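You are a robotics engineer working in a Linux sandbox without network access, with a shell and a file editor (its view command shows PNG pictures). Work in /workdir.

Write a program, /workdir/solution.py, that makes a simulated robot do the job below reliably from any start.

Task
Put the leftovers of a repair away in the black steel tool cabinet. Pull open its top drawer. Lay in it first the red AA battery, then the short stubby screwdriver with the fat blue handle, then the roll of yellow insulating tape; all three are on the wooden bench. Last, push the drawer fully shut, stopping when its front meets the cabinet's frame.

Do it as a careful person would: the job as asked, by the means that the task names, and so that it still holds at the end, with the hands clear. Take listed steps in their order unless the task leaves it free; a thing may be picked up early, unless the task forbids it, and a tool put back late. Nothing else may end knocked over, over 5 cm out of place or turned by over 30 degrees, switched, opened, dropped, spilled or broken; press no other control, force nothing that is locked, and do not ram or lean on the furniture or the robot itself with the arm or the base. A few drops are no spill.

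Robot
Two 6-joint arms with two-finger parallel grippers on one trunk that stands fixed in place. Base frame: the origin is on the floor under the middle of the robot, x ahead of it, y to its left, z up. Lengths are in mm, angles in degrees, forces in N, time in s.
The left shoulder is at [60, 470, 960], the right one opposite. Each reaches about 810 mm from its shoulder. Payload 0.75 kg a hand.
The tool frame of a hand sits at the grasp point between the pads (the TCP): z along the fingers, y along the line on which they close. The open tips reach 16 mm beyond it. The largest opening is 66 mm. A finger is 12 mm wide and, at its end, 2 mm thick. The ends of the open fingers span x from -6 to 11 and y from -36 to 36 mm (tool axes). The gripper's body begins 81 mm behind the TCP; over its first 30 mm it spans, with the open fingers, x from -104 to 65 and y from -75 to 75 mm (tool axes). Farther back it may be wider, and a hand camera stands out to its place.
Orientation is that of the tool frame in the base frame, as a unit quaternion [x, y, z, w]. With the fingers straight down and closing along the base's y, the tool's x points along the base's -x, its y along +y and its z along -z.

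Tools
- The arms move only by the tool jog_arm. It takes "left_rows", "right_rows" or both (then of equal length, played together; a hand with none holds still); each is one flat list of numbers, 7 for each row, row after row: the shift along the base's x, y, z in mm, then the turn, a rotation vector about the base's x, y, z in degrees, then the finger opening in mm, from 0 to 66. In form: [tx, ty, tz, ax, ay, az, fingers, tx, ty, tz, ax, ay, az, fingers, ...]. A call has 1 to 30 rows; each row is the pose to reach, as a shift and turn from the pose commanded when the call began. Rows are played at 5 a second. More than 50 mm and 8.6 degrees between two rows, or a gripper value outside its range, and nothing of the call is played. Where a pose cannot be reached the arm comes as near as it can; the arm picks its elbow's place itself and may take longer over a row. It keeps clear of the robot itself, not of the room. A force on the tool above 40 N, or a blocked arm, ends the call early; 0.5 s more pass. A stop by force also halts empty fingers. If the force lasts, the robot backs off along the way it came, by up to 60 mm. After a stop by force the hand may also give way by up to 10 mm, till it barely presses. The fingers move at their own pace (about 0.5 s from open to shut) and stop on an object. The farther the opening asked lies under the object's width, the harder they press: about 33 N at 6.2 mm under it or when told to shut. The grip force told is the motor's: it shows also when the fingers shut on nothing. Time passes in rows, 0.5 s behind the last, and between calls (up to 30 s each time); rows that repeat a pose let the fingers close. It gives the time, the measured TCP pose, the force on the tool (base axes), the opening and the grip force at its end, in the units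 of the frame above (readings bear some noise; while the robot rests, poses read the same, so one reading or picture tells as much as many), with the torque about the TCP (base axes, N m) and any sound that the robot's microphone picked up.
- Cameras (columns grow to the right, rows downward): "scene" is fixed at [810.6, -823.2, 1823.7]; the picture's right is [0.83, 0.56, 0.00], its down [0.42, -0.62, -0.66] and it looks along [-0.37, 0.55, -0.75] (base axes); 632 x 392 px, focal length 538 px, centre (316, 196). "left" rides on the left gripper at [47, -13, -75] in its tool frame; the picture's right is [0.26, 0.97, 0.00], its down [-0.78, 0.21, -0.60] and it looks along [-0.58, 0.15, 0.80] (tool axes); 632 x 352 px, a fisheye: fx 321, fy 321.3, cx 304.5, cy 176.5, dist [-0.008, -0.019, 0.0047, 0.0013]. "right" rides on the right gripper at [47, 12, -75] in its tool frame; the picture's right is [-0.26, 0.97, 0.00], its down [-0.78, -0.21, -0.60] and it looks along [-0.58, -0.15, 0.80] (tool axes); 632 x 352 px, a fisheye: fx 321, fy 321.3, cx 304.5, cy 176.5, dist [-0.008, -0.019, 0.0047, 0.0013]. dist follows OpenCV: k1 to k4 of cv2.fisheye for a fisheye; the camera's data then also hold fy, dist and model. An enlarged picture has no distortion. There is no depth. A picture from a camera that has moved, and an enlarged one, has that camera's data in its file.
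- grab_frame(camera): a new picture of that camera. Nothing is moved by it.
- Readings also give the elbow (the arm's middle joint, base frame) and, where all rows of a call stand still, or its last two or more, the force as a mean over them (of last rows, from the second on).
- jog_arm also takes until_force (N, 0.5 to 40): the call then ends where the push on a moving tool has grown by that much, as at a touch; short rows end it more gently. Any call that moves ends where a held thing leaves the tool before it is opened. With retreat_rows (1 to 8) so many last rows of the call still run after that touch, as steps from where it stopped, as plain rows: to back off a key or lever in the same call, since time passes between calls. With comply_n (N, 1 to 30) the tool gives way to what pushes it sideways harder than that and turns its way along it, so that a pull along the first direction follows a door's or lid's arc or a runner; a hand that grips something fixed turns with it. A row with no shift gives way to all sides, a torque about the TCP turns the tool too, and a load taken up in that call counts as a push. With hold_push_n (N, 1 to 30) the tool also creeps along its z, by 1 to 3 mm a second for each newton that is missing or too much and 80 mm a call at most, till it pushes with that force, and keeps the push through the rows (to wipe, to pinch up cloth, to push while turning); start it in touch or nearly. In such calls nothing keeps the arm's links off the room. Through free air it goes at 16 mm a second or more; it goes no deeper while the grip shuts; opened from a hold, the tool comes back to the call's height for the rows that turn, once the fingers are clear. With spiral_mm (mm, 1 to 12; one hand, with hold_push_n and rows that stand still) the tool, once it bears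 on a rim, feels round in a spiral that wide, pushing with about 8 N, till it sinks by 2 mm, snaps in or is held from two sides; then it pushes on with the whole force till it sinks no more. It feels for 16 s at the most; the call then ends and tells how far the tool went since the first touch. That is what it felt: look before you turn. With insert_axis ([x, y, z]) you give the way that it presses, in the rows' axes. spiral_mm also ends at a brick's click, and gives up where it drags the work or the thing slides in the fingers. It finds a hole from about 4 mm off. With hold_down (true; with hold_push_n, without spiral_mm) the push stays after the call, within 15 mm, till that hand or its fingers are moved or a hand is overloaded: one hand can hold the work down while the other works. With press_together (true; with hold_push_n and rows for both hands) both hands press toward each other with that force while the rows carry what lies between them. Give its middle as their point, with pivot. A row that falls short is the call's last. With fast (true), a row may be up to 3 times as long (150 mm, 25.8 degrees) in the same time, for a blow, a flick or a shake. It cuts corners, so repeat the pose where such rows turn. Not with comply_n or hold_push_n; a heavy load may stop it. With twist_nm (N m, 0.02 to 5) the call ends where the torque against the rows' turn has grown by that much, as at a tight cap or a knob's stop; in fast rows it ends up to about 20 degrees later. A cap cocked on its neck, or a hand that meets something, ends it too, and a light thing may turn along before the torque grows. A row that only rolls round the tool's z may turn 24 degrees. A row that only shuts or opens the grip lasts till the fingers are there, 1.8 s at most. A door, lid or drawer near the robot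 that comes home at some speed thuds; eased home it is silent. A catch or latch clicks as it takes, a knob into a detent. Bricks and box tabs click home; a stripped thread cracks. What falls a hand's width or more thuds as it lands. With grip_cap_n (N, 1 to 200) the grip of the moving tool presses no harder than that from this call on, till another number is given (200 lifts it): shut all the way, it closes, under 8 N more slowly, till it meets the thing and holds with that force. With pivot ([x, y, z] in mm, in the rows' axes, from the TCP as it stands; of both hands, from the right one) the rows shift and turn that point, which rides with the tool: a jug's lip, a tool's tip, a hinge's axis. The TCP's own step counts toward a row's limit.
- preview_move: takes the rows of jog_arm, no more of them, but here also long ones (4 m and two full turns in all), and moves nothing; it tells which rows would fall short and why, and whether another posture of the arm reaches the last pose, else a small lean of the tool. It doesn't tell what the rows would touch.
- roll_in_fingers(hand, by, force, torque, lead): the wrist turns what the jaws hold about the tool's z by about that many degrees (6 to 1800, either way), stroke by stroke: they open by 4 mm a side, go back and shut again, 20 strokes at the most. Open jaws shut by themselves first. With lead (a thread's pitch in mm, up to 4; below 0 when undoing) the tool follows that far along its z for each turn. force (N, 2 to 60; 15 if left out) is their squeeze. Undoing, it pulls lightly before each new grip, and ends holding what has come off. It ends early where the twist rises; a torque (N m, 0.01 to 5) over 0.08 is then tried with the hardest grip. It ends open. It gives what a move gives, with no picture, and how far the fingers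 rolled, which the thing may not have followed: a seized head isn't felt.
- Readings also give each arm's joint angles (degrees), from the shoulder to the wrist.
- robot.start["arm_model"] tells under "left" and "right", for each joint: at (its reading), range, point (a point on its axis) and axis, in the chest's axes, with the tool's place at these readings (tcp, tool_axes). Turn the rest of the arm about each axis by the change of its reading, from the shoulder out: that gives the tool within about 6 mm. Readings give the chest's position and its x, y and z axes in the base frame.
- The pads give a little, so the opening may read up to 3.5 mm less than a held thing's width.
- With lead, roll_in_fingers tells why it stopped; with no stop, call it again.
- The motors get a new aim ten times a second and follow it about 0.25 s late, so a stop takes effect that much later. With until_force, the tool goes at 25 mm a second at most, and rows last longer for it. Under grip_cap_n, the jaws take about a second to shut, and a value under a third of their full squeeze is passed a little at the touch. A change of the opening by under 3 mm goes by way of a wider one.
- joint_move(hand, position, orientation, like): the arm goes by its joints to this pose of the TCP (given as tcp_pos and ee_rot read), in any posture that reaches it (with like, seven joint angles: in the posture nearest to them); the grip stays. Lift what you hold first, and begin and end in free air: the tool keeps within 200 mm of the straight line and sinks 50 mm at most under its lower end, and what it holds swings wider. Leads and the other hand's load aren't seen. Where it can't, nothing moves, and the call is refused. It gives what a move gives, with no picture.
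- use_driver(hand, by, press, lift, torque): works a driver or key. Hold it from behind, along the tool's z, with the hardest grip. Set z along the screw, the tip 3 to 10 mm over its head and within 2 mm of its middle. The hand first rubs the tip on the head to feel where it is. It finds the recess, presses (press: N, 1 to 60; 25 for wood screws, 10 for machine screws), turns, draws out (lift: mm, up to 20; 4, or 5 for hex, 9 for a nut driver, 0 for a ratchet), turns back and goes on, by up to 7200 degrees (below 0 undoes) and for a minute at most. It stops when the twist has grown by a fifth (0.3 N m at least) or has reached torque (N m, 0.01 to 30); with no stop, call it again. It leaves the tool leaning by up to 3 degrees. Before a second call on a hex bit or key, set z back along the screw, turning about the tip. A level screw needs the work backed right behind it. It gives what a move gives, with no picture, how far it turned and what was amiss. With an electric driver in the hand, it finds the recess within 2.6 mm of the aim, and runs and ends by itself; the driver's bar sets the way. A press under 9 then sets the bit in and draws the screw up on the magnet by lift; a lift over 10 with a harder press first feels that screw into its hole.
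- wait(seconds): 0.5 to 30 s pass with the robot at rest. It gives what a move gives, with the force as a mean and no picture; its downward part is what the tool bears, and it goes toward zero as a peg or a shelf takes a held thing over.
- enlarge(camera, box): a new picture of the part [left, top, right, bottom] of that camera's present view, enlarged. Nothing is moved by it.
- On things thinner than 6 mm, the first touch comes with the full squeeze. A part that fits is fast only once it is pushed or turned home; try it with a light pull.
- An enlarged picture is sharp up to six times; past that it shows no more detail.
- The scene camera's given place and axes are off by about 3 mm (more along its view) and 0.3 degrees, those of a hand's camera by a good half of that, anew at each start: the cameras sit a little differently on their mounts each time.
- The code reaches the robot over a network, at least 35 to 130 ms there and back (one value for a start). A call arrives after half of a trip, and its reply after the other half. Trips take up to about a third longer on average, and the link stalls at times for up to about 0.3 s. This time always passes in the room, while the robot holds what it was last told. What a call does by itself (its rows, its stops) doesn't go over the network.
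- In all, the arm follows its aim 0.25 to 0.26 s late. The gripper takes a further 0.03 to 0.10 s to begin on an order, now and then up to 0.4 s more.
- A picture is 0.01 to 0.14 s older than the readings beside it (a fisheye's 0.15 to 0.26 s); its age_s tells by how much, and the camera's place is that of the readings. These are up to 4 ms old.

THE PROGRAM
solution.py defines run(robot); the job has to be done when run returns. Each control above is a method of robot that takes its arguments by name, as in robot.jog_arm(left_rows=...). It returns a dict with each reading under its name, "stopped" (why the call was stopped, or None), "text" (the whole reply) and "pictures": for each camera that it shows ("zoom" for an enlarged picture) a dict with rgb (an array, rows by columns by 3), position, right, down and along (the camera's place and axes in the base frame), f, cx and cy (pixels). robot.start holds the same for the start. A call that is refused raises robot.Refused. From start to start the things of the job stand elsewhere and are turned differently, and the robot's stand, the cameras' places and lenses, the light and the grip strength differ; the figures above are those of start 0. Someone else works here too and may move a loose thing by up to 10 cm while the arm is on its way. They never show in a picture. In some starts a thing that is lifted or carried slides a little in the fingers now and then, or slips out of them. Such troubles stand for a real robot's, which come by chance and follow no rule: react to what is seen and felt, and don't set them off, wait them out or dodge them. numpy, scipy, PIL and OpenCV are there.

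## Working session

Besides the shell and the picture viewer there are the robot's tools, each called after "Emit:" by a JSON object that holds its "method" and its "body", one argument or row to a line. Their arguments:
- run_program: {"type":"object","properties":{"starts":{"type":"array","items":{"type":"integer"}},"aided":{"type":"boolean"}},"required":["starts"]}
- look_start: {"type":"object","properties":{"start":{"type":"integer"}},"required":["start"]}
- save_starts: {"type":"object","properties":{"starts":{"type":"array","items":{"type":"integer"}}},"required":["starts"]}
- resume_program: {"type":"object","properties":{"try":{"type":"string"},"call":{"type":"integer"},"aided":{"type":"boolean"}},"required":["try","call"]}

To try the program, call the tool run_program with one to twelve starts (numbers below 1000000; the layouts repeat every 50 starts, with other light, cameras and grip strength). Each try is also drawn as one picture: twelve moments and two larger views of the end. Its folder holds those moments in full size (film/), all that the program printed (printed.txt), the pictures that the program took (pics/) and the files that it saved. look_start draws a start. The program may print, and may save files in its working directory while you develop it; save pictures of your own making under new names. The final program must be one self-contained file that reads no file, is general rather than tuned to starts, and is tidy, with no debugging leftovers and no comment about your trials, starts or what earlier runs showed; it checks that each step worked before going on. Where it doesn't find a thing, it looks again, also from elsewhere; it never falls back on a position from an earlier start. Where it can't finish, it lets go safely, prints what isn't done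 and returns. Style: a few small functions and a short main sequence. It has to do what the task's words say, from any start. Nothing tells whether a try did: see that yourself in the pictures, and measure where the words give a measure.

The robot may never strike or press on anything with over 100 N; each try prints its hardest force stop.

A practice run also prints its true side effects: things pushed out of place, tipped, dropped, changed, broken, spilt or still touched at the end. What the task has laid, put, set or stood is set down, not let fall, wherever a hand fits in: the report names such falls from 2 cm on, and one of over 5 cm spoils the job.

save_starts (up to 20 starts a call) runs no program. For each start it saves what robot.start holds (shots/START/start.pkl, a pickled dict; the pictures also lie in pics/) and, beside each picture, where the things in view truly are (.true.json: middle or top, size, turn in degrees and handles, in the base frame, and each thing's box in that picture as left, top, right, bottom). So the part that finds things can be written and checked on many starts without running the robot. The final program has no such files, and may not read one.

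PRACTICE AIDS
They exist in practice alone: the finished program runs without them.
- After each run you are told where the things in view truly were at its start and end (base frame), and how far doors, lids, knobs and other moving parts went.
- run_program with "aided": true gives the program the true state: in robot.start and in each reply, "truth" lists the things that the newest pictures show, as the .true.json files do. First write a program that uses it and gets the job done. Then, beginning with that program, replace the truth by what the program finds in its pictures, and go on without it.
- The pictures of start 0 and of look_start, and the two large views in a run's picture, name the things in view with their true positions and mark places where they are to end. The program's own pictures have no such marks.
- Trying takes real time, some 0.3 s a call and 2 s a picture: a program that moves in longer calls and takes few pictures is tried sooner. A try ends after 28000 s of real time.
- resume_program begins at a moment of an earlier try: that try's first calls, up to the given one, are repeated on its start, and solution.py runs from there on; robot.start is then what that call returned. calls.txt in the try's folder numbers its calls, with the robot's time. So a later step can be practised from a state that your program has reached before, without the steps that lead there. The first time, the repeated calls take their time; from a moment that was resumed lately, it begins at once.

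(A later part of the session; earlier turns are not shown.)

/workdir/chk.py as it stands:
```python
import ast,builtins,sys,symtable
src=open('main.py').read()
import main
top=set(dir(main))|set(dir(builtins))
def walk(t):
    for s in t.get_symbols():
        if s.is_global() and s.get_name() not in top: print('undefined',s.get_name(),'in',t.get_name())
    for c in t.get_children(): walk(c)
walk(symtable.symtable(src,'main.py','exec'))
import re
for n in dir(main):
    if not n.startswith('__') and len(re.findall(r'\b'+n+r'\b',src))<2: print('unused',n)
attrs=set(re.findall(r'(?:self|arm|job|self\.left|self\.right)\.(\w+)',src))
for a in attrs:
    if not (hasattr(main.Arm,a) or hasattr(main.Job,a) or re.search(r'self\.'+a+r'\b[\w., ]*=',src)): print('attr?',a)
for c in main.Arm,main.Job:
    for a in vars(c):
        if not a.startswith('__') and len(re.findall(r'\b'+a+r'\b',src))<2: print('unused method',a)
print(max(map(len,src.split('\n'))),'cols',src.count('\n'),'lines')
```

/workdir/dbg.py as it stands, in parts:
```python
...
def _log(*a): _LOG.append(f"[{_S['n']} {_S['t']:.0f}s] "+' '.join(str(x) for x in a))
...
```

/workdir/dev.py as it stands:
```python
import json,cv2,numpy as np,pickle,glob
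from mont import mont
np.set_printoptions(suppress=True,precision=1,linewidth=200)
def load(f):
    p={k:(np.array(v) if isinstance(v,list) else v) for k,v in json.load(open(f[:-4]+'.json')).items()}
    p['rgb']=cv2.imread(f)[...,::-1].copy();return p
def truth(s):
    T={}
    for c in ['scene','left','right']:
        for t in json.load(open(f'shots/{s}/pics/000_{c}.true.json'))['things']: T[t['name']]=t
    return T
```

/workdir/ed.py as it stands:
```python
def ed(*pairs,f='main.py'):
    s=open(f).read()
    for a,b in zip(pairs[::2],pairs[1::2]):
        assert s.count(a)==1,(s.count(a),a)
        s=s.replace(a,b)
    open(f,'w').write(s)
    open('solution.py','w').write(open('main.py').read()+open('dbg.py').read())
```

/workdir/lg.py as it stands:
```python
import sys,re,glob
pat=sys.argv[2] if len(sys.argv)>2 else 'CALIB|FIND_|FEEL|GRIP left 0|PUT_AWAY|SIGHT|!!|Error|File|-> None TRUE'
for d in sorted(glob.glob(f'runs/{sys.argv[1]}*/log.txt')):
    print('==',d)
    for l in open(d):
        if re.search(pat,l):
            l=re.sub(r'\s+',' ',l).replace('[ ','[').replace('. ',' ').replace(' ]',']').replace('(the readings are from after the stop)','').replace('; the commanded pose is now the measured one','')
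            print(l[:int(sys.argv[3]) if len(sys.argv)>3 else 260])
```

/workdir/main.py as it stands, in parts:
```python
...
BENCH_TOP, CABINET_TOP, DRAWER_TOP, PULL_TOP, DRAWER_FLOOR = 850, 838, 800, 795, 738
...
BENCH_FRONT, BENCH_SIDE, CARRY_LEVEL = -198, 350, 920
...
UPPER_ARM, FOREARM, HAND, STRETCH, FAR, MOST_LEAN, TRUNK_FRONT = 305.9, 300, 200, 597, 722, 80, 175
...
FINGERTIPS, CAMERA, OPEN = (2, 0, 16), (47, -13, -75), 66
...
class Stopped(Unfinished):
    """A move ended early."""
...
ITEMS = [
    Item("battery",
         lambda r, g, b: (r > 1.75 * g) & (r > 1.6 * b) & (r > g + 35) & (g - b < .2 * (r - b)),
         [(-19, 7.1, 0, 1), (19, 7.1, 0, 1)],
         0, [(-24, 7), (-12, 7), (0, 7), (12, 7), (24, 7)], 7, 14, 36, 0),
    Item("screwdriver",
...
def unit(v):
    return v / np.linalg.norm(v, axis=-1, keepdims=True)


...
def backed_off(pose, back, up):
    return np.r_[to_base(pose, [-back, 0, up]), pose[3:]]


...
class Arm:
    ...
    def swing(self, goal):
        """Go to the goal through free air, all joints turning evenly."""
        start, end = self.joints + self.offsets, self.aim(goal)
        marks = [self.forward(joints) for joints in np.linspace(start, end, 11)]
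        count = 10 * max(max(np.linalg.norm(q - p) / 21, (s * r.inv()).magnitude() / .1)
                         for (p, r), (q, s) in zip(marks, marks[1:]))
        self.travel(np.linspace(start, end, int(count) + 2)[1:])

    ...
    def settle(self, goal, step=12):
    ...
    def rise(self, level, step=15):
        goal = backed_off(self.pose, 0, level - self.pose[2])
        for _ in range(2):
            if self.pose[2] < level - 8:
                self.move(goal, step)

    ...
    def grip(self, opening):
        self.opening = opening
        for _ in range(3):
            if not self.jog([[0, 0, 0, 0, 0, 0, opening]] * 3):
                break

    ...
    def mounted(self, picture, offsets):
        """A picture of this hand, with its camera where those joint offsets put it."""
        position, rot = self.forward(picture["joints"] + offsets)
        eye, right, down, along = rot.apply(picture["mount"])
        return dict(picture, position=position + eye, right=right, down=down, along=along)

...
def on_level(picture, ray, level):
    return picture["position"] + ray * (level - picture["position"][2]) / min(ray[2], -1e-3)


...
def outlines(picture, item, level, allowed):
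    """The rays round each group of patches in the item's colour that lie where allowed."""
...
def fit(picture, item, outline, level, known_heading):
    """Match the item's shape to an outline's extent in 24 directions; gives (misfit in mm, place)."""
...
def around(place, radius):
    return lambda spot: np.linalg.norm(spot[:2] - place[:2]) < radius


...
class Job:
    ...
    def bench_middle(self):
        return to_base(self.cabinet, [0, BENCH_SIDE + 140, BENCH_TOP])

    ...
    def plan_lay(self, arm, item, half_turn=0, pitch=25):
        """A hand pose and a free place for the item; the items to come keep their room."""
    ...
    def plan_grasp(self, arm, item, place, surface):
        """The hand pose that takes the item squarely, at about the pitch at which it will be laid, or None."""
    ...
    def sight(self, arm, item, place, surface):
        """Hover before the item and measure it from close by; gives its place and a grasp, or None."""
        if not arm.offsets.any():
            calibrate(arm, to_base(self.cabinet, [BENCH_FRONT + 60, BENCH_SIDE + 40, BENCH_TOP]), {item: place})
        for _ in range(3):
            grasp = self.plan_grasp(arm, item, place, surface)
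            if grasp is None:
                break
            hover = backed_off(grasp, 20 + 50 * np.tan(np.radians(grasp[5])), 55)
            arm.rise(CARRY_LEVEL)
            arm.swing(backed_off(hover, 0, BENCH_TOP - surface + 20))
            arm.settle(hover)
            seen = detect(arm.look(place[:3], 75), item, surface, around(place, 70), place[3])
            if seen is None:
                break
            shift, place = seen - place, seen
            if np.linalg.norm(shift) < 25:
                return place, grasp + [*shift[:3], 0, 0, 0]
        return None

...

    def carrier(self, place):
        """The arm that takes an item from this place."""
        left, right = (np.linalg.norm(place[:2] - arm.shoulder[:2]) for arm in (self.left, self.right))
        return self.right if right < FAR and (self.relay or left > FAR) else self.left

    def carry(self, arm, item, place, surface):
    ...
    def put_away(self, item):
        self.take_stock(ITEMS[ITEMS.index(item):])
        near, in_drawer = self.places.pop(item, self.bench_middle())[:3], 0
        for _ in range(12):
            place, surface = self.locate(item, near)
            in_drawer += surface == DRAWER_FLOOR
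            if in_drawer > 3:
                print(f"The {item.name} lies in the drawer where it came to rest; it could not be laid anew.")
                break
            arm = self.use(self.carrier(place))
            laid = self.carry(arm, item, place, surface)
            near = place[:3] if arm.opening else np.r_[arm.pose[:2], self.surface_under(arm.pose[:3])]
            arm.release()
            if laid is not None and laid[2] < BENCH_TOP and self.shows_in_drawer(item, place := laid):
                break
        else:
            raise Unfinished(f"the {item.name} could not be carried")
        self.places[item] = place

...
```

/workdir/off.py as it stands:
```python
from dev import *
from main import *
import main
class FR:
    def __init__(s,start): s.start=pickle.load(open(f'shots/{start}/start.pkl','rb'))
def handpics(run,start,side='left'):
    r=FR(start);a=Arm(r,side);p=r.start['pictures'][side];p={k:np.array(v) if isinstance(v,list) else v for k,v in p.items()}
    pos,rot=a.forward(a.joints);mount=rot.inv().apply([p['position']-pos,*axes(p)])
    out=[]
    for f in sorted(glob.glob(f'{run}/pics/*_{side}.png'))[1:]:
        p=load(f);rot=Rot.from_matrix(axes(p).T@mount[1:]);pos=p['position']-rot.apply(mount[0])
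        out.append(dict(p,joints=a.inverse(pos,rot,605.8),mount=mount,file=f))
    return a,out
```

```bash
cd /workdir && grep -h "PICK" runs/01[3-9]*/log.txt runs/020*/log.txt | tr -s ' ' | sed 's/\[ /[/g' | awk '{print $5,$6,$7,$8,$11,$12,$NF}' | awk '{r=$5<0?-$5:$5; if (r>=6 || $NF=="False") print}'; echo; grep -h "PICK" runs/01[3-9]*/log.txt runs/020*/log.txt | wc -l; cat tab.py | head -30; python3 tab.py 2>/dev/null | head -30
```

```text
battery [375.4 272.7 863.6 40. ] True
screwdriver [516.4 202.6 872.6 15. ] True
battery [596.4 114. 864.3 40. ] False
screwdriver [601.3 253.3 868. 40. ] True
left battery [596.5 114.3 -9. 47.5] True
left screwdriver [731.8 308.7 -21. 35. True
left battery [461.8 293.2 0. 40. False
right battery [468.1 94.8 -27. 20. False
right battery [389.6 94.6 0. 25. False
left screwdriver [539.7 214.7 0. 30. False

59
import json,pickle,sys,glob,numpy as np
np.set_printoptions(suppress=True,precision=2,linewidth=200)
for s in sorted(int(p.split('/')[1]) for p in glob.glob('shots/*')):
    T={}
    for c in ['scene','left','right']:
        for t in json.load(open(f'shots/{s}/pics/000_{c}.true.json'))['things']: T[t['name']]=t
    d=pickle.load(open(f'shots/{s}/start.pkl','rb'))
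    dr=T.get('top drawer cabinet drawer')
    o=f"{s} H{dr['handles'][0]} ax{dr['axis'][:2]} "
    for n in ['aa battery','stubby screwdriver','insulating tape']:
        t=T.get(n)
        o+=f"| {[int(x) for x in t['centre']]} {t['yaw']:.0f} {[int(x) for x in t['size']]}" if t else '| -'
    p=d['pictures']['scene']
    print(o, p['position'],p['f'], [k for k in T if k not in('top drawer cabinet drawer','aa battery','stubby screwdriver','insulating tape','solder sucker plunger')])
0 H[544.0, -315.0, 782.0] ax[-1.0, 0.0] | [384, 274, 857] -163 [50, 14, 15]| [495, 199, 866] -174 [95, 36, 33]| [618, 178, 859] 140 [62, 62, 19] [ 810.6 -823.2 1823.7] 538.5 []
1 H[544.0, -215.0, 782.0] ax[-1.0, 0.0] | [457, 260, 857] 2 [50, 14, 15]| [545, 188, 866] -80 [95, 36, 33]| [651, 246, 859] -131 [62, 62, 19] [ 985.   522.9 1572.7] 482.0 []
2 H[644.0, -215.0, 782.0] ax[-1.0, 0.0] | [607, 331, 857] 141 [50, 14, 15]| [718, 277, 866] -122 [95, 36, 33]| [726, 169, 859] -58 [62, 62, 19] [1038.  -658.3 1824.3] 538.5 []
3 H[594.0, -265.0, 782.0] ax[-1.0, 0.0] | [473, 288, 857] -172 [50, 14, 15]| [531, 209, 866] 165 [95, 36, 33]| [533, 125, 859] -105 [62, 62, 19] [ 933.6  887.1 1983.7] 538.5 []
4 H[644.0, -215.0, 782.0] ax[-1.0, 0.0] | [462, 239, 857] 11 [50, 14, 15]| [623, 243, 866] 67 [95, 36, 33]| [738, 349, 859] -177 [62, 62, 19] [-475.3  751.5 2138.9] 538.5 []
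5 H[594.0, -215.0, 782.0] ax[-1.0, 0.0] | [402, 295, 857] -133 [50, 14, 15]| [480, 287, 866] -59 [95, 36, 33]| [652, 254, 859] -45 [62, 62, 19] [ 445.3 -862.4 1760.4] 538.5 []
6 H[644.0, -165.0, 782.0] ax[-1.0, 0.0] | [542, 337, 857] 75 [50, 14, 15]| [561, 231, 866] 174 [95, 36, 33]| [675, 339, 859] 170 [62, 62, 19] [ 225.  -720.9 1744.5] 538.5 []
7 H[594.0, -165.0, 782.0] ax[-1.0, 0.0] | [436, 396, 857] 95 [50, 14, 15]| [470, 260, 866] -28 [95, 36, 33]| [629, 390, 859] -64 [62, 62, 19] [ 404.4  755.1 2108.7] 440.5 []
8 H[594.0, -215.0, 782.0] ax[-1.0, 0.0] | [444, 185, 857] -177 [50, 14, 15]| [635, 179, 866] 146 [95, 36, 33]| [633, 362, 859] 151 [62, 62, 19] [ 670.7  728.6 1604.9] 473.0 []
9 H[644.0, -265.0, 782.0] ax[-1.0, 0.0] | [463, 293, 857] 47 [50, 14, 15]| [564, 171, 866] 2 [95, 36, 33]| [682, 142, 859] -145 [62, 62, 19] [ 765.6  516.5 1748. ] 529.8 []
10 H[644.0, -165.0, 782.0] ax[-1.0, 0.0] | [519, 293, 857] -90 [50, 14, 15]| [601, 268, 866] 46 [95, 36, 33]| [737, 297, 859] -98 [62, 62, 19] [ 347.3  663.9 1559.9] 444.3 []
11 H[644.0, -165.0, 782.0] ax[-1.0, 0.0] | [476, 346, 857] -117 [50, 14, 15]| [600, 376, 866] 62 [95, 36, 33]| [722, 351, 859] -133 [62, 62, 19] [-230.9  507.1 1931.4] 538.5 []
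12 H[594.0, -265.0, 782.0] ax[-1.0, 0.0] | [468, 227, 857] 56 [50, 14, 15]| [588, 250, 866] 145 [95, 36, 33]| [715, 265, 859] 160 [62, 62, 19] [-990.2 1149.  2053.1] 538.5 []
13 H[644.0, -265.0, 782.0] ax[-1.0, 0.0] | [485, 348, 857] 119 [50, 14, 15]| [600, 236, 866] 39 [95, 36, 33]| [673, 129, 859] -102 [62, 62, 19] [1025.9 -902.2 1674.4] 538.5 []
14 H[544.0, -315.0, 782.0] ax[-1.0, 0.0] | [475, 94, 857] -36 [50, 14, 15]| [553, 208, 866] -146 [95, 36, 33]| [683, 168, 859] -9 [62, 62, 19] [ 957.7  317.2 1776.4] 414.9 []
15 H[594.0, -165.0, 782.0] ax[-1.0, 0.0] | [446, 241, 857] -63 [50, 14, 15]| [519, 281, 866] -125 [95, 36, 33]| [651, 255, 859] -146 [62, 62, 19] [ 322.5 -783.6 1759.8] 538.5 []
16 H[544.0, -315.0, 782.0] ax[-1.0, 0.0] | [455, 285, 857] -116 [50, 14, 15]| [577, 182, 866] 74 [95, 36, 33]| [684, 208, 859] 18 [62, 62, 19] [ 994.9  637.4 2039.9] 538.5 []
17 H[644.0, -215.0, 782.0] ax[-1.0, 0.0] | [576, 310, 857] -28 [50, 14, 15]| [698, 232, 866] -18 [95, 36, 33]| [732, 320, 859] -172 [62, 62, 19] [ 996.3  494.9 1729.1] 413.2 []
18 H[644.0, -165.0, 782.0] ax[-1.0, 0.0] | [515, 368, 857] 91 [50, 14, 15]| [561, 263, 866] -149 [95, 36, 33]| [674, 402, 859] 180 [62, 62, 19] [ 397.3  638.4 1704.7] 345.2 []
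19 H[694.0, -265.0, 782.0] ax[-1.0, 0.0] | [592, 108, 857] 42 [50, 14, 15]| [595, 231, 866] -106 [95, 36, 33]| [708, 258, 859] 152 [62, 62, 19] [ 923.2  706.7 1489.8] 463.1 []
```

```bash
cd /workdir && cat > t30.py <<'EOF'
from off import *
a,P=handpics('runs/020_start9',9)
st=pickle.load(open(sorted(glob.glob('runs/020_start9/state*.pkl'))[0],'rb'))
import main
for n in (224,230,259):
    p=[x for x in P if x['file'].endswith(f'{n}_left.png')][0]
    p=a.mounted(p,st['offsets'])
    z=load(f'runs/020_start9/pics/{n+1}_zoom.png'); z=dict(z,**{k:p[k] for k in ("position","right","down","along")})
    it=ITEMS[1]
    O=outlines(z,it,867,lambda s:True)
    print(n,len(O))
    for o in O:
        sp=on_level(z,unit(o.mean(0)),867)
        if sp[0]<700: print('  ',len(o),sp,fit(z,it,o,867,362),fit(z,it,o,867,None))
EOF
python3 t30.py
```

```text
224 3
   384 [585.3 220.4 867. ] (np.float64(0.3668011425655707), array([572.1, 217.3, 869. , 365.8])) (np.float64(0.9184123479213017), array([583.9, 221. , 864.7,   6.4]))
230 3
   401 [584.4 219.6 867. ] (np.float64(0.5467784765266436), array([571.4, 218.6, 869.6, 365.9])) (np.float64(0.685299667945474), array([583.1, 219.3, 864.7,   9.5]))
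259 3
   529 [583.7 220.2 867. ] (np.float64(0.45009044629801803), array([572.5, 218.5, 869.3, 366.1])) (np.float64(0.6682602335701078), array([580.4, 219.9, 865.7,   7.2]))
```

```bash
cd /workdir && cp main.py tmp/main_v6.py && python3 - <<'EOF'
from ed import ed
ed('around(place, 70), place[3])','around(place, 120), place[3])',
'''    def carrier(self, place):
        """The arm that takes an item from this place."""
        left, right = (np.linalg.norm(place[:2] - arm.shoulder[:2]) for arm in (self.left, self.right))
        return self.right if right < FAR and (self.relay or left > FAR) else self.left
''','''    def carrier(self, item, place, surface, passed_on):
        """The arm that takes the item from this place; the left one first turns what lies awkwardly."""
        left, right = (np.linalg.norm(place[:2] - arm.shoulder[:2]) < FAR for arm in (self.left, self.right))
        if left and right and self.relay:
            left = not passed_on and surface == BENCH_TOP and abs(self.plan_grasp(self.right, item, place, surface)[4]) > 8
        return self.right if right and not left else self.left
''',
'''        near, in_drawer = self.places.pop(item, self.bench_middle())[:3], 0
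''','''        near, laid, in_drawer = self.places.pop(item, self.bench_middle())[:3], None, 0
''',
'self.carrier(place))','self.carrier(item, place, surface, laid is not None))')
EOF
cp dbg.py tmp/dbg_plain.py
cat >> dbg.py <<'EOF'
# ---- recovery drill: let go once per item
_lay=Job.lay;_DR={'done':set(),'on':None,'k':0}
def _lay2(s,arm,item,*a):
    if item.name not in _DR['done']:
        _DR['done'].add(item.name)
        ph=(ITEMS.index(item)+int(s.robot.start['left_tcp_pos'][0]*10))%3
        pose,place=s.plan_lay(arm,item,0,a[1][5])
        arm.rise(CARRY_LEVEL-15,step=10)
        goal=backed_off(pose,12,CARRY_LEVEL-pose[2])
        if ph==0: arm.swing(arm.pose+.15*(goal-arm.pose))
        else: arm.swing(goal)
        if ph==2: arm.settle(backed_off(pose,0,60))
        arm.grip(OPEN);arm.grip(0);_log('DRILL drop',item.name,ph,arm.pose)
        raise Stopped('left the tool')
    return _lay(s,arm,item,*a)
Job.lay=_lay2
EOF
cat main.py dbg.py > solution.py; python3 chk.py; awk 'length>120' main.py
```

```text
unused run
123 cols 970 lines
        spots = to_base(self.drawer, grid(np.arange(DRAWER_FRONT + inset, self.slide + 20 - inset, 8), ys, [DRAWER_FLOOR]))
            left = not passed_on and surface == BENCH_TOP and abs(self.plan_grasp(self.right, item, place, surface)[4]) > 8
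```

Emit:
{"method": "run_program", "body": {
  "starts": [4,10,15,17],
  "aided": true
}}

```text
start 4: the program ran to its end; ended at 471 s after 349 calls; force stops 3, the hardest at 40 N; side effects: stubby screwdriver was dropped, not set down; stubby screwdriver was let fall 17 cm into its place; picture: runs/021_start4/film.png
truly, at the start (base frame, mm): top drawer cabinet drawer middle [837.0, -215.0, 751.0], slid to 0.0 (shut 0.0, open 435.0); aa battery middle [462.0, 239.0, 857.0], turned 11.0 degrees; stubby screwdriver middle [623.0, 243.0, 866.0], turned 67.0 degrees; insulating tape middle [738.0, 349.0, 859.0], turned -177.0 degrees
truly, at the end (base frame, mm): top drawer cabinet drawer middle [429.0, -215.0, 751.0], slid to 407.7 (shut 0.0, open 435.0); aa battery middle [437.0, -72.0, 745.0], turned -55.0 degrees; top drawer cabinet drawer inside top [519.0, -215.0, 738.0], turned -90.0 degrees; stubby screwdriver middle [333.0, 0.0, 750.0], turned 143.0 degrees; insulating tape middle [738.0, 349.0, 859.0], turned -177.0 degrees; pry tool middle [399.0, -470.0, 740.0], turned -3.0 degrees; pry tool middle [399.0, -435.0, 740.0], turned 2.0 degrees
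truly, parts that move: top drawer cabinet drawer slides from 0 (shut) to 435 (open) mm: 0 at the start, 0 to 407.8 on the way, 407.7 at the end; solder sucker plunger slides from 0 (shut) to 36 (open) mm: -0 at the start, -0 to -0 on the way, -0 at the end; forceps arm turns from 0 (shut) to 32 (open) degrees: 0 at the start, 0 to 0 on the way, 0 at the end; tweezers leg turns from 0 (shut) to 4 (open) degrees: -0 at the start, -0 to -0 on the way, -0 at the end; holder cradle turns from 0 (shut) to 40 (open) degrees: -0 at the start, -0 to -0 on the way, -0 at the end; second drawer cabinet drawer slides from 0 (shut) to 435 (open) mm: 0 at the start, 0 to 0 on the way, 0 at the end; third drawer cabinet drawer slides from 0 (shut) to 435 (open) mm: 0 at the start, 0 to 0 on the way, 0 at the end; fourth drawer cabinet drawer slides from 0 (shut) to 435 (open) mm: 0 at the start, 0 to 0 on the way, 0 at the end
Stopped: the screwdriver was not found. Not done: lay the screwdriver in the drawer; lay the tape in the drawer; shut the drawer.

start 10: the program ran to its end; ended at 716 s after 485 calls; force stops 1, the hardest at 40 N; side effects: stubby screwdriver was dropped, not set down; picture: runs/021_start10/film.png
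truly, at the start (base frame, mm): top drawer cabinet drawer middle [837.0, -165.0, 751.0], slid to 0.0 (shut 0.0, open 435.0); aa battery middle [519.0, 293.0, 857.0], turned -90.0 degrees; stubby screwdriver middle [601.0, 268.0, 866.0], turned 46.0 degrees; insulating tape middle [737.0, 297.0, 859.0], turned -98.0 degrees
truly, at the end (base frame, mm): top drawer cabinet drawer middle [837.0, -165.0, 751.0], slid to -0.0 (shut 0.0, open 435.0); stubby screwdriver middle [716.0, 98.0, 767.0], turned 106.0 degrees; insulating tape middle [921.0, 51.0, 747.0], turned -135.0 degrees
truly, parts that move: top drawer cabinet drawer slides from 0 (shut) to 435 (open) mm: 0 at the start, 0 to 402.9 on the way, -0 at the end; solder sucker plunger slides from 0 (shut) to 36 (open) mm: -0 at the start, -0 to -0 on the way, -0 at the end; solder sucker release button slides from 0 (shut) to 2 (open) mm: -0 at the start, -0 to -0 on the way, -0 at the end; forceps arm turns from 0 (shut) to 32 (open) degrees: 0 at the start, 0 to 0 on the way, 0 at the end; tilt lock knob turns from 0 (shut) to 180 (open) degrees: 0 at the start, 0 to 0 on the way, 0 at the end; tweezers leg turns from 0 (shut) to 4 (open) degrees: -0 at the start, -0 to -0 on the way, -0 at the end; second drawer cabinet drawer slides from 0 (shut) to 435 (open) mm: 0 at the start, 0 to 0 on the way, 0 at the end; third drawer cabinet drawer slides from 0 (shut) to 435 (open) mm: 0 at the start, 0 to 0 on the way, 0 at the end
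The screwdriver lies in the drawer where it came to rest; it could not be laid anew.

start 15: the program ran to its end; ended at 839 s after 544 calls; force stops 0; side effects: aa battery was let fall 4 cm into its place; picture: runs/021_start15/film.png
truly, at the start (base frame, mm): top drawer cabinet drawer middle [787.0, -165.0, 751.0], slid to 0.0 (shut 0.0, open 435.0); aa battery middle [446.0, 241.0, 857.0], turned -63.0 degrees; stubby screwdriver middle [519.0, 281.0, 866.0], turned -125.0 degrees; insulating tape middle [651.0, 255.0, 859.0], turned -146.0 degrees; solder sucker plunger middle [748.0, 251.0, 865.0], slid to -0.0 (shut 0.0, open 36.0)
truly, at the end (base frame, mm): top drawer cabinet drawer middle [787.0, -165.0, 751.0], slid to -0.0 (shut 0.0, open 435.0); stubby screwdriver middle [709.0, -46.0, 754.0], turned 125.0 degrees; insulating tape middle [875.0, 44.0, 747.0], turned -169.0 degrees; tweezers middle [741.0, 582.0, 853.0], turned -90.0 degrees; tweezers leg middle [746.0, 580.0, 853.0], turned to -0.0 degrees (shut 0.0, open 4.0)
truly, parts that move: top drawer cabinet drawer slides from 0 (shut) to 435 (open) mm: 0 at the start, 0 to 361.2 on the way, -0 at the end; solder sucker plunger slides from 0 (shut) to 36 (open) mm: -0 at the start, -0 to -0 on the way, -0 at the end; tweezers leg turns from 0 (shut) to 4 (open) degrees: -0 at the start, -0 to -0 on the way, -0 at the end; solder sucker release button slides from 0 (shut) to 2 (open) mm: -0 at the start, -0 to -0 on the way, -0 at the end; forceps arm turns from 0 (shut) to 32 (open) degrees: 0 at the start, 0 to 0 on the way, 0 at the end; second drawer cabinet drawer slides from 0 (shut) to 435 (open) mm: 0 at the start, 0 to 0 on the way, 0 at the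 end; third drawer cabinet drawer slides from 0 (shut) to 435 (open) mm: 0 at the start, 0 to 0 on the way, 0 at the end; fourth drawer cabinet drawer slides from 0 (shut) to 435 (open) mm: 0 at the start, 0 to 0 on the way, 0 at the end

start 17: the program ran to its end; ended at 468 s after 343 calls; force stops 0; side effects: battery was dropped, not set down; aa battery was let fall 15 cm into its place; stubby screwdriver was let fall 4 cm into its place; picture: runs/021_start17/film.png
truly, at the start (base frame, mm): top drawer cabinet drawer middle [837.0, -215.0, 751.0], slid to 0.0 (shut 0.0, open 435.0); aa battery middle [576.0, 310.0, 857.0], turned -28.0 degrees; stubby screwdriver middle [698.0, 232.0, 866.0], turned -18.0 degrees; insulating tape middle [732.0, 320.0, 859.0], turned -172.0 degrees
truly, at the end (base frame, mm): top drawer cabinet drawer middle [424.0, -215.0, 751.0], slid to 413.2 (shut 0.0, open 435.0); aa battery middle [428.0, -69.0, 745.0], turned -55.0 degrees; top drawer cabinet drawer inside top [514.0, -215.0, 738.0], turned -90.0 degrees; stubby screwdriver middle [348.0, 0.0, 752.0], turned 100.0 degrees; insulating tape middle [732.0, 320.0, 859.0], turned -172.0 degrees; pry tool middle [394.0, -470.0, 740.0], turned -3.0 degrees; pry tool middle [394.0, -435.0, 740.0], turned 2.0 degrees
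truly, parts that move: top drawer cabinet drawer slides from 0 (shut) to 435 (open) mm: 0 at the start, 0 to 413.4 on the way, 413.2 at the end; solder sucker plunger slides from 0 (shut) to 36 (open) mm: -0 at the start, -0 to -0 on the way, -0 at the end; solder sucker release button slides from 0 (shut) to 2 (open) mm: -0 at the start, -0 to -0 on the way, -0 at the end; forceps arm turns from 0 (shut) to 32 (open) degrees: 0 at the start, 0 to 0 on the way, 0 at the end; tweezers leg turns from 0 (shut) to 4 (open) degrees: -0 at the start, -0 to -0 on the way, -0 at the end; holder cradle turns from 0 (shut) to 40 (open) degrees: -0 at the start, -0 to -0 on the way, -0 at the end; tilt lock knob turns from 0 (shut) to 180 (open) degrees: 0 at the start, 0 to 0 on the way, 0 at the end; short jaw clamp screw turns from 0 (shut) to 63 (open) degrees: 1.5 at the start, 1.5 to 1.5 on the way, 1.5 at the end
Stopped: the screwdriver was not found. Not done: lay the screwdriver in the drawer; lay the tape in the drawer; shut the drawer.
```

```bash
cd /workdir && python3 lg.py 021_start4 'DRILL|PICK|SIGHT|LOCATE|FIT.*755|SHOWS|\] LAY|!!' 170; python3 lg.py 021_start17 'DRILL|PICK|SIGHT|LOCATE|FIT.*755|SHOWS|\] LAY|!!' 170
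```

```text
== runs/021_start4/log.txt
[132 182s] LOCATE  battery [467.3 240.5 856.3] -> ([467 240.6 856.3 10.2],850) 
[140 201s] SIGHT  left battery [467 240.6 856.3 10.2] 850 -> ([474.2 240.7 854 10.6],[470.6 240 864.4 10.6 0 30]) 
[151 212s] PICK  left battery [470.6 240 864.4 10.6 0 30] -> None True 
[155 228s] DRILL drop battery 0 [461.9 199.4 900.9 0.8 -0.4 28.9] 
[164 239s] LOCATE  battery [461.9 199.4 850] -> ([463.6 239.4 856.2 177.2],850) 
[172 260s] SIGHT  left battery [463.6 239.4 856.2 177.2] 850 -> ([470.6 238.3 854.3 178.3],[466.9 238.5 864.7 -2.2 0 30]) 
[187 274s] PICK  left battery [466.9 238.5 864.7 -2.2 0 30] -> None True 
[204 304s] LAY  left battery [470.6 238.3 854.3 178.3] [466.9 238.5 864.7 -2.2 0 30] -> [444.5 -82.9 745 124.8] 
[223 326s] SHOWS_IN_DRAWER  battery [444.5 -82.9 745 124.8] -> True 
[227 326s] LOCATE  screwdriver [607.8 220.4 867.2] -> ([608.7 219.9 866.8 67.7],850) 
[230 342s] jog l 1 [2 -1 -11.1] -> [619.6 263 903.2] F [-29 6 -4] gap 66.1 q [37 25 86 -97] !! ['stopped in row 1 (left hand): the force on the tool passed its limit at 4
[231 343s] jog l 1 [0.5 -2.2 33.8] -> [620.6 261.2 917.9] F [3 -1 4] gap 66.1 q [38 25 84 -97] !! ['stopped in row 1 (left hand): the force on the tool passed its limit a
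[233 343s] LOCATE  screwdriver [608.7 219.9 866.8] -> ([608.9 219.5 866.8 69.1],850) 
[237 355s] jog l 1 [-1.3 -0.3 0.9] -> [621 261.4 922.4] F [-3 0 0] gap 66.1 q [37 24 85 -97] !! ['stopped in row 1 (left hand): the force on the tool passed its limit at 
[240 356s] SIGHT  left screwdriver [608.9 219.5 866.8 69.1] 850 -> ([611.5 216.7 867.4 66.7],[610.8 215.9 870.2 -107 9 25]) 
[253 369s] PICK  left screwdriver [610.8 215.9 870.2 -107 9 25] -> None True 
[257 386s] jog l 3 [0 0 0.] -> [369.9 -74.1 927.8] F [15 -29 2] gap 66.1 q [52 -4 62 2] !! ['heard: thud'] 
[258 388s] DRILL drop screwdriver 1 [369.1 -75.1 926.6 -60.7 3 23.3] 
[262 390s] FIT  screwdriver <(160, 3)> 755 None -> (2.19,[349.3 5.9 754.3 208]) 
[262 390s] FIT  screwdriver <(113, 3)> 755 None -> (5.06,[365 -421.1 756.2 185.6]) 
[267 402s] FIT  screwdriver <(251, 3)> 755 None -> (4.63,[351.4 -1.6 759.8 -3.5]) 
[267 402s] FIT  screwdriver <(113, 3)> 755 None -> (5.06,[365 -421.1 756.2 185.6]) 
[269 402s] FIT  screwdriver <(89, 3)> 755 None -> (5.51,[351.2 2 758.1 1.3]) 
[269 402s] FIT  screwdriver <(86, 3)> 755 None -> (12.16,[387.8 -415.7 763.4 185.8]) 
[274 412s] FIT  screwdriver <(589, 3)> 755 None -> (4.89,[335.6 1.8 799.3 -1.3]) 
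[278 415s] FIT  screwdriver <(123, 3)> 755 None -> (4.47,[351.8 -433 738.1 362.4]) 
[278 415s] FIT  screwdriver <(648, 3)> 755 None -> (4.71,[334.2 -3.9 796.5 0.1]) 
[282 418s] FIT  screwdriver <(493, 3)> 755 None -> (4.91,[334.8 12.1 793.7 354.9]) 
[286 421s] FIT  screwdriver <(675, 3)> 755 None -> (5.12,[346.5 0 798.1 2.7]) 
[290 423s] FIT  screwdriver <(613, 3)> 755 None -> (5.92,[345 15.4 808.4 0]) 
[294 427s] FIT  screwdriver <(345, 3)> 755 None -> (12.40,[325.4 -288.7 833.1 356.1]) 
[298 430s] FIT  screwdriver <(288, 3)> 755 None -> (8.57,[395.3 -364.5 781.4 181.2]) 
[306 435s] FIT  screwdriver <(416, 3)> 755 None -> (3.48,[380.3 -10.8 745.2 366.3]) 
[314 442s] FIT  screwdriver <(99, 3)> 755 None -> (4.31,[407.1 -12.2 733.7 145.1]) 
== runs/021_start17/log.txt
[125 174s] LOCATE  battery [581.2 310 856.6] -> ([581.4 310 856.5 152.9],850) 
[132 193s] SIGHT  left battery [581.4 310 856.5 152.9] 850 -> ([587.4 297.9 853.6 151.9],[584.2 299.5 863.9 -27.1 0 30]) 
[144 206s] PICK  left battery [584.2 299.5 863.9 -27.1 0 30] -> None True 
[147 224s] jog l 3 [0 0 0.] -> [431 -69.1 911.9] F [-6 10 1] gap 65.9 q [50 -6 54 -1] !! ['heard: thud'] 
[148 225s] DRILL drop battery 1 [430.9 -70.6 912.5 -55.7 0.6 29.6] 
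[153 229s] LOCATE  battery [430.9 -70.5 738] -> ([389.9 -82.1 744.7 129.5],738) 
[161 251s] SIGHT  left battery [389.9 -82.1 744.7 129.5] 738 -> ([389.3 -92 741 129.6],[386.7 -89.7 751.7 -51.6 3 27.5]) 
[173 263s] PICK  left battery [386.7 -89.7 751.7 -51.6 3 27.5] -> None True 
[185 289s] LAY  left battery [389.3 -92 741 129.6] [386.7 -89.7 751.7 -51.6 3 27.5] -> [435.9 -87.8 745 124] 
[204 312s] SHOWS_IN_DRAWER  battery [435.9 -87.8 745 124] -> True 
[208 312s] LOCATE  screwdriver [673.6 242.9 866.9] -> ([673.8 242.9 866.8 342.6],850) 
[216 331s] SIGHT  left screwdriver [673.8 242.9 866.8 342.6] 850 -> ([663.7 236.2 869 340.4],[665.8 235.6 869.2 -17.8 0 32.5]) 
[230 345s] PICK  left screwdriver [665.8 235.6 869.2 -17.8 0 32.5] -> None True 
[238 368s] DRILL drop screwdriver 2 [375 -99.4 816.7 -61.2 -0.1 30.5] 
[244 374s] FIT  screwdriver <(232, 3)> 755 None -> (4.95,[363.9 -14.6 762.5 6.8]) 
[244 374s] FIT  screwdriver <(189, 3)> 755 None -> (12.87,[410.6 -402.8 772.1 -1.6]) 
[249 386s] FIT  screwdriver <(234, 3)> 755 None -> (4.97,[363.8 -14.6 762.6 6.8]) 
[249 386s] FIT  screwdriver <(189, 3)> 755 None -> (12.84,[410.6 -402.8 772.1 -1.6]) 
[251 386s] FIT  screwdriver <(98, 3)> 755 None -> (3.97,[360 -17.8 757.3 6.8]) 
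[251 386s] FIT  screwdriver <(85, 3)> 755 None -> (11.95,[406.6 -408.4 766.6 -2.7]) 
[256 397s] FIT  screwdriver <(51, 3)> 755 None -> (6.15,[391.6 -460.4 722.7 302.5]) 
[256 397s] FIT  screwdriver <(493, 3)> 755 None -> (3.93,[343.5 -18.7 779 0.4]) 
[260 400s] FIT  screwdriver <(74, 3)> 755 None -> (5.35,[340.2 -467.4 723 5.2]) 
[260 400s] FIT  screwdriver <(489, 3)> 755 None -> (3.87,[341.9 -20.8 776.1 0.6]) 
[264 403s] FIT  screwdriver <(525, 3)> 755 None -> (4.24,[345.5 -15.9 786.4 1.3]) 
[268 406s] FIT  screwdriver <(387, 3)> 755 None -> (3.85,[344.2 -16.2 774.3 6.5]) 
[272 409s] FIT  screwdriver <(448, 3)> 755 None -> (4.47,[346.9 -9.4 786.5 2.5]) 
[276 413s] FIT  screwdriver <(348, 3)> 755 None -> (12.68,[337 -306 828.5 179.6]) 
[276 413s] FIT  screwdriver <(152, 3)> 755 None -> (7.95,[369.6 -55.6 691.9 -26]) 
[280 416s] FIT  screwdriver <(281, 3)> 755 None -> (8.20,[390 -375.3 780.3 180.9]) 
[288 421s] FIT  screwdriver <(221, 3)> 755 None -> (4.75,[380.3 -43.5 717.6 22.1]) 
```

```bash
cd /workdir && python3 lg.py 021_start10 'DRILL|PICK|SIGHT|LOCATE|SHOWS|\] LAY|!!' 170; python3 lg.py 021_start15 'DRILL|PICK|SIGHT|LOCATE|SHOWS|\] LAY|!!' 170; ls runs/021_start4/pics | grep png | tail -50 | tr '\n' ' '
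```

```text
== runs/021_start10/log.txt
[71 90s] jog r 1 [1.5 -0 0] -> [619.4 -168.7 777.9] F [-5 -1 1] gap 14.8 q [89 -155 52 77] !! ['stopped in row 1 (right hand): the force on the tool passed its limit at 4
[116 164s] LOCATE  battery [518.7 287.2 856] -> ([518.7 287.3 855.8 89.7],850) 
[123 183s] SIGHT  left battery [518.7 287.3 855.8 89.7] 850 -> ([535 284.3 854.7 90.6],[534.9 287 865.2 -89.2 0 25]) 
[139 197s] PICK  left battery [534.9 287 865.2 -89.2 0 25] -> None True 
[143 213s] DRILL drop battery 0 [522.5 239.8 913.9 -82.9 2.7 25] 
[151 222s] LOCATE  battery [522.5 239.7 850] -> ([507.9 239.2 855.8 277.2],850) 
[159 242s] SIGHT  left battery [507.9 239.2 855.8 277.2] 850 -> None 
[161 242s] LOCATE  battery [507.9 239.2 855.8] -> ([522.2 316.2 855.9 274.5],850) 
[169 260s] SIGHT  left battery [522.2 316.2 855.9 274.5] 850 -> ([538.9 312.5 854.5 275.7],[538.7 315.2 865 -85.9 0 25]) 
[185 274s] PICK  left battery [538.7 315.2 865 -85.9 0 25] -> None True 
[204 306s] LAY  left battery [538.9 312.5 854.5 275.7] [538.7 315.2 865 -85.9 0 25] -> [456.3 -33.2 745 -51.8] 
[223 328s] SHOWS_IN_DRAWER  battery [456.3 -33.2 745 -51.8] -> True 
[227 328s] LOCATE  screwdriver [580.9 250.9 866.8] -> ([580.9 250.9 866.7 47],850) 
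[235 346s] SIGHT  left screwdriver [580.9 250.9 866.7 47] 850 -> ([591.7 246.6 868.3 45.4],[593.1 248 868.7 47.2 0 25]) 
[248 358s] PICK  left screwdriver [593.1 248 868.7 47.2 0 25] -> None True 
[251 375s] jog l 3 [0 0 0.] -> [387.5 -38.1 920.7] F [-1 1 -6] gap 65.7 q [58 5 62 3] !! ['heard: thud'] 
[252 377s] DRILL drop screwdriver 1 [396.7 -49 921.5 -57.1 -2.2 23.6] 
[268 400s] LOCATE  screwdriver [396.6 -48.9 738] -> ([339.2 84.1 755.9 283.2],738) 
[269 402s] SIGHT  left screwdriver [339.2 84.1 755.9 283.2] 738 -> None 
[290 437s] LOCATE  screwdriver [339.2 84.1 755.9] -> ([337 81.9 753.9 287.5],738) 
[291 438s] SIGHT  left screwdriver [337 81.9 753.9 287.5] 738 -> None 
[311 471s] LOCATE  screwdriver [337 81.9 753.9] -> ([337 81.7 752.5 286.4],738) 
[312 472s] SIGHT  left screwdriver [337 81.7 752.5 286.4] 738 -> None 
[332 505s] LOCATE  screwdriver [337 81.7 752.5] -> ([337 81.4 752.1 286.5],738) 
[336 505s] LOCATE  tape [735.4 298.9 860.5] -> ([735.3 298.9 860.6 -0.7],850) 
[344 517s] SIGHT  left tape [735.3 298.9 860.6 -0.7] 850 -> ([750.5 301 859.3 0],[747.4 301.8 866.7 -14.2 0 37.5]) 
[367 539s] PICK  left tape [747.4 301.8 866.7 -14.2 0 37.5] -> None True 
[374 554s] DRILL drop tape 2 [543.2 31.6 815.6 -42 -0.1 35.4] 
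[380 560s] LOCATE  tape [543.3 31.6 738] -> ([528.1 30.8 748.3 -0.5],738) 
[389 573s] SIGHT  left tape [528.1 30.8 748.3 -0.5] 738 -> ([545 29.8 747.9 0.1],[543.4 30.8 755.9 -33.2 0 27.5]) 
[408 591s] PICK  left tape [543.4 30.8 755.9 -33.2 0 27.5] -> None True 
[423 612s] LAY  left tape [545 29.8 747.9 0.1] [543.4 30.8 755.9 -33.2 0 27.5] -> [536.1 46.9 747.5 -41.6] 
[442 634s] SHOWS_IN_DRAWER  tape [536.1 46.9 747.5 -41.6] -> True 
[473 694s] jog r 1 [1.5 -0 0] -> [610.3 -173.1 773.9] F [-13 -7 9] gap 13.9 q [91 -154 54 77] !! ['heard: click'] 
== runs/021_start15/log.txt
[116 165s] LOCATE  battery [444.5 242.3 856.1] -> ([444.6 242.6 855.9 295.8],850) 
[130 203s] SIGHT  left battery [444.6 242.6 855.9 295.8] 850 -> ([465.7 289 852.6 296.6],[464.5 291.4 863.1 -63.6 0 25]) 
[144 216s] PICK  left battery [464.5 291.4 863.1 -63.6 0 25] -> None True 
[151 243s] DRILL drop battery 2 [440.5 -32.3 813.8 -52.6 -0.4 24.4] 
[158 250s] LOCATE  battery [440.4 -32.1 738] -> ([429 -22 744.3 308.8],738) 
[166 276s] SIGHT  left battery [429 -22 744.3 308.8] 738 -> ([439.4 -28.1 744.2 307.8],[438 -26.4 754.6 -50.6 0 22.5]) 
[179 289s] PICK  left battery [438 -26.4 754.6 -50.6 0 22.5] -> None True 
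[190 316s] LAY  left battery [439.4 -28.1 744.2 307.8] [438 -26.4 754.6 -50.6 0 22.5] -> [442.4 -33.2 745 -52.8] 
[209 338s] SHOWS_IN_DRAWER  battery [442.4 -33.2 745 -52.8] -> True 
[223 352s] LOCATE  screwdriver [600.1 327.8 850] -> ([533.3 307.4 868.6 233.9],850) 
[230 370s] SIGHT  left screwdriver [533.3 307.4 868.6 233.9] 850 -> ([533.9 307.5 863.5 234.2],[535.1 309.1 863.9 53.5 0 25]) 
[243 381s] PICK  left screwdriver [535.1 309.1 863.9 53.5 0 25] -> None True 
[248 398s] DRILL drop screwdriver 0 [515.6 254.5 915.8 37.7 -1.1 24.6] 
[252 401s] LOCATE  screwdriver [515.4 254.6 850] -> ([501.1 245.6 867.3 46.7],850) 
[265 431s] SIGHT  left screwdriver [501.1 245.6 867.3 46.7] 850 -> ([473.6 218.4 867.1 45.2],[475 219.8 867.5 43.8 0 25]) 
[275 441s] PICK  left screwdriver [475 219.8 867.5 43.8 0 25] -> None False 
[284 453s] LOCATE  screwdriver [472.5 222.9 850] -> ([497.8 251 867.6 50.7],850) 
[297 487s] SIGHT  left screwdriver [497.8 251 867.6 50.7] 850 -> ([471.6 221.2 867.2 47.5],[473 222.6 867.6 46.5 0 25]) 
[308 498s] PICK  left screwdriver [473 222.6 867.6 46.5 0 25] -> None False 
[317 509s] LOCATE  screwdriver [466.9 226.6 850] -> ([492.3 258.4 867.4 51.1],850) 
[330 541s] SIGHT  left screwdriver [492.3 258.4 867.4 51.1] 850 -> ([468.7 227 866.9 52.6],[469.9 228.6 867.4 51.9 0 25]) 
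[340 551s] PICK  left screwdriver [469.9 228.6 867.4 51.9 0 25] -> None False 
[355 569s] LOCATE  screwdriver [464.8 232.1 850] -> ([498.2 276.7 866 230.6],850) 
[362 587s] SIGHT  left screwdriver [498.2 276.7 866 230.6] 850 -> ([498 276.5 863.5 230.9],[499.2 278.1 863.9 51.2 0 25]) 
[374 598s] PICK  left screwdriver [499.2 278.1 863.9 51.2 0 25] -> None True 
[388 627s] LAY  left screwdriver [498 276.5 863.5 230.9] [499.2 278.1 863.9 51.2 0 25] -> [370.1 -72.7 755 119.7] 
[407 649s] SHOWS_IN_DRAWER  screwdriver [370.1 -72.7 755 119.7] -> True 
[411 649s] LOCATE  tape [648.4 257.5 859.7] -> ([648.3 257 860.1 0],850) 
[419 660s] SIGHT  left tape [648.3 257 860.1 0] 850 -> ([651.2 258.4 862.3 -0.2],[649.5 259 870.3 -19.9 0 27.5]) 
[435 675s] PICK  left tape [649.5 259 870.3 -19.9 0 27.5] -> None True 
[439 685s] jog l 3 [0 0 0.] -> [506.3 53.8 922.4] F [19 -17 -2] gap 66.1 q [63 0 54 -1] !! ['heard: thud'] 
[440 686s] DRILL drop tape 1 [506.6 54.4 928.8 -43 0.3 26] 
[444 689s] LOCATE  tape [506.5 54.2 738] -> ([505.4 52.4 748.1 -0.3],738) 
[451 700s] SIGHT  left tape [505.4 52.4 748.1 -0.3] 738 -> ([510.4 53 750.4 0.2],[509.8 53.5 758.3 -43.2 0 20]) 
[465 713s] PICK  left tape [509.8 53.5 758.3 -43.2 0 20] -> None True 
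[480 733s] LAY  left tape [510.4 53 750.4 0.2] [509.8 53.5 758.3 -43.2 0 20] -> [513.8 45.9 747.5 -43.1] 
[500 757s] SHOWS_IN_DRAWER  tape [513.8 45.9 747.5 -43.1] -> True 
[532 817s] jog r 1 [1.5 -0 0] -> [557.1 -173.8 781.7] F [-10 -8 9] gap 13.9 q [103 -151 62 79] !! ['heard: click'] 
257_scene.png 258_zoom.png 263_scene.png 264_zoom.png 270_left.png 271_zoom.png 294_scene.png 295_zoom.png 299_scene.png 300_zoom.png 301_scene.png 302_zoom.png 306_left.png 307_zoom.png 310_left.png 311_zoom.png 314_left.png 315_zoom.png 318_left.png 319_zoom.png 322_left.png 324_zoom.png 327_left.png 328_zoom.png 331_left.png 332_zoom.png 335_left.png 336_zoom.png 339_left.png 340_zoom.png 343_left.png 344_zoom.png 347_left.png 348_zoom.png 351_left.png 352_zoom.png 356_left.png 357_zoom.png 360_left.png 361_zoom.png 364_left.png 365_zoom.png 368_left.png 369_zoom.png 372_left.png 373_zoom.png 376_left.png 377_zoom.png 380_left.png 381_zoom.png 
```

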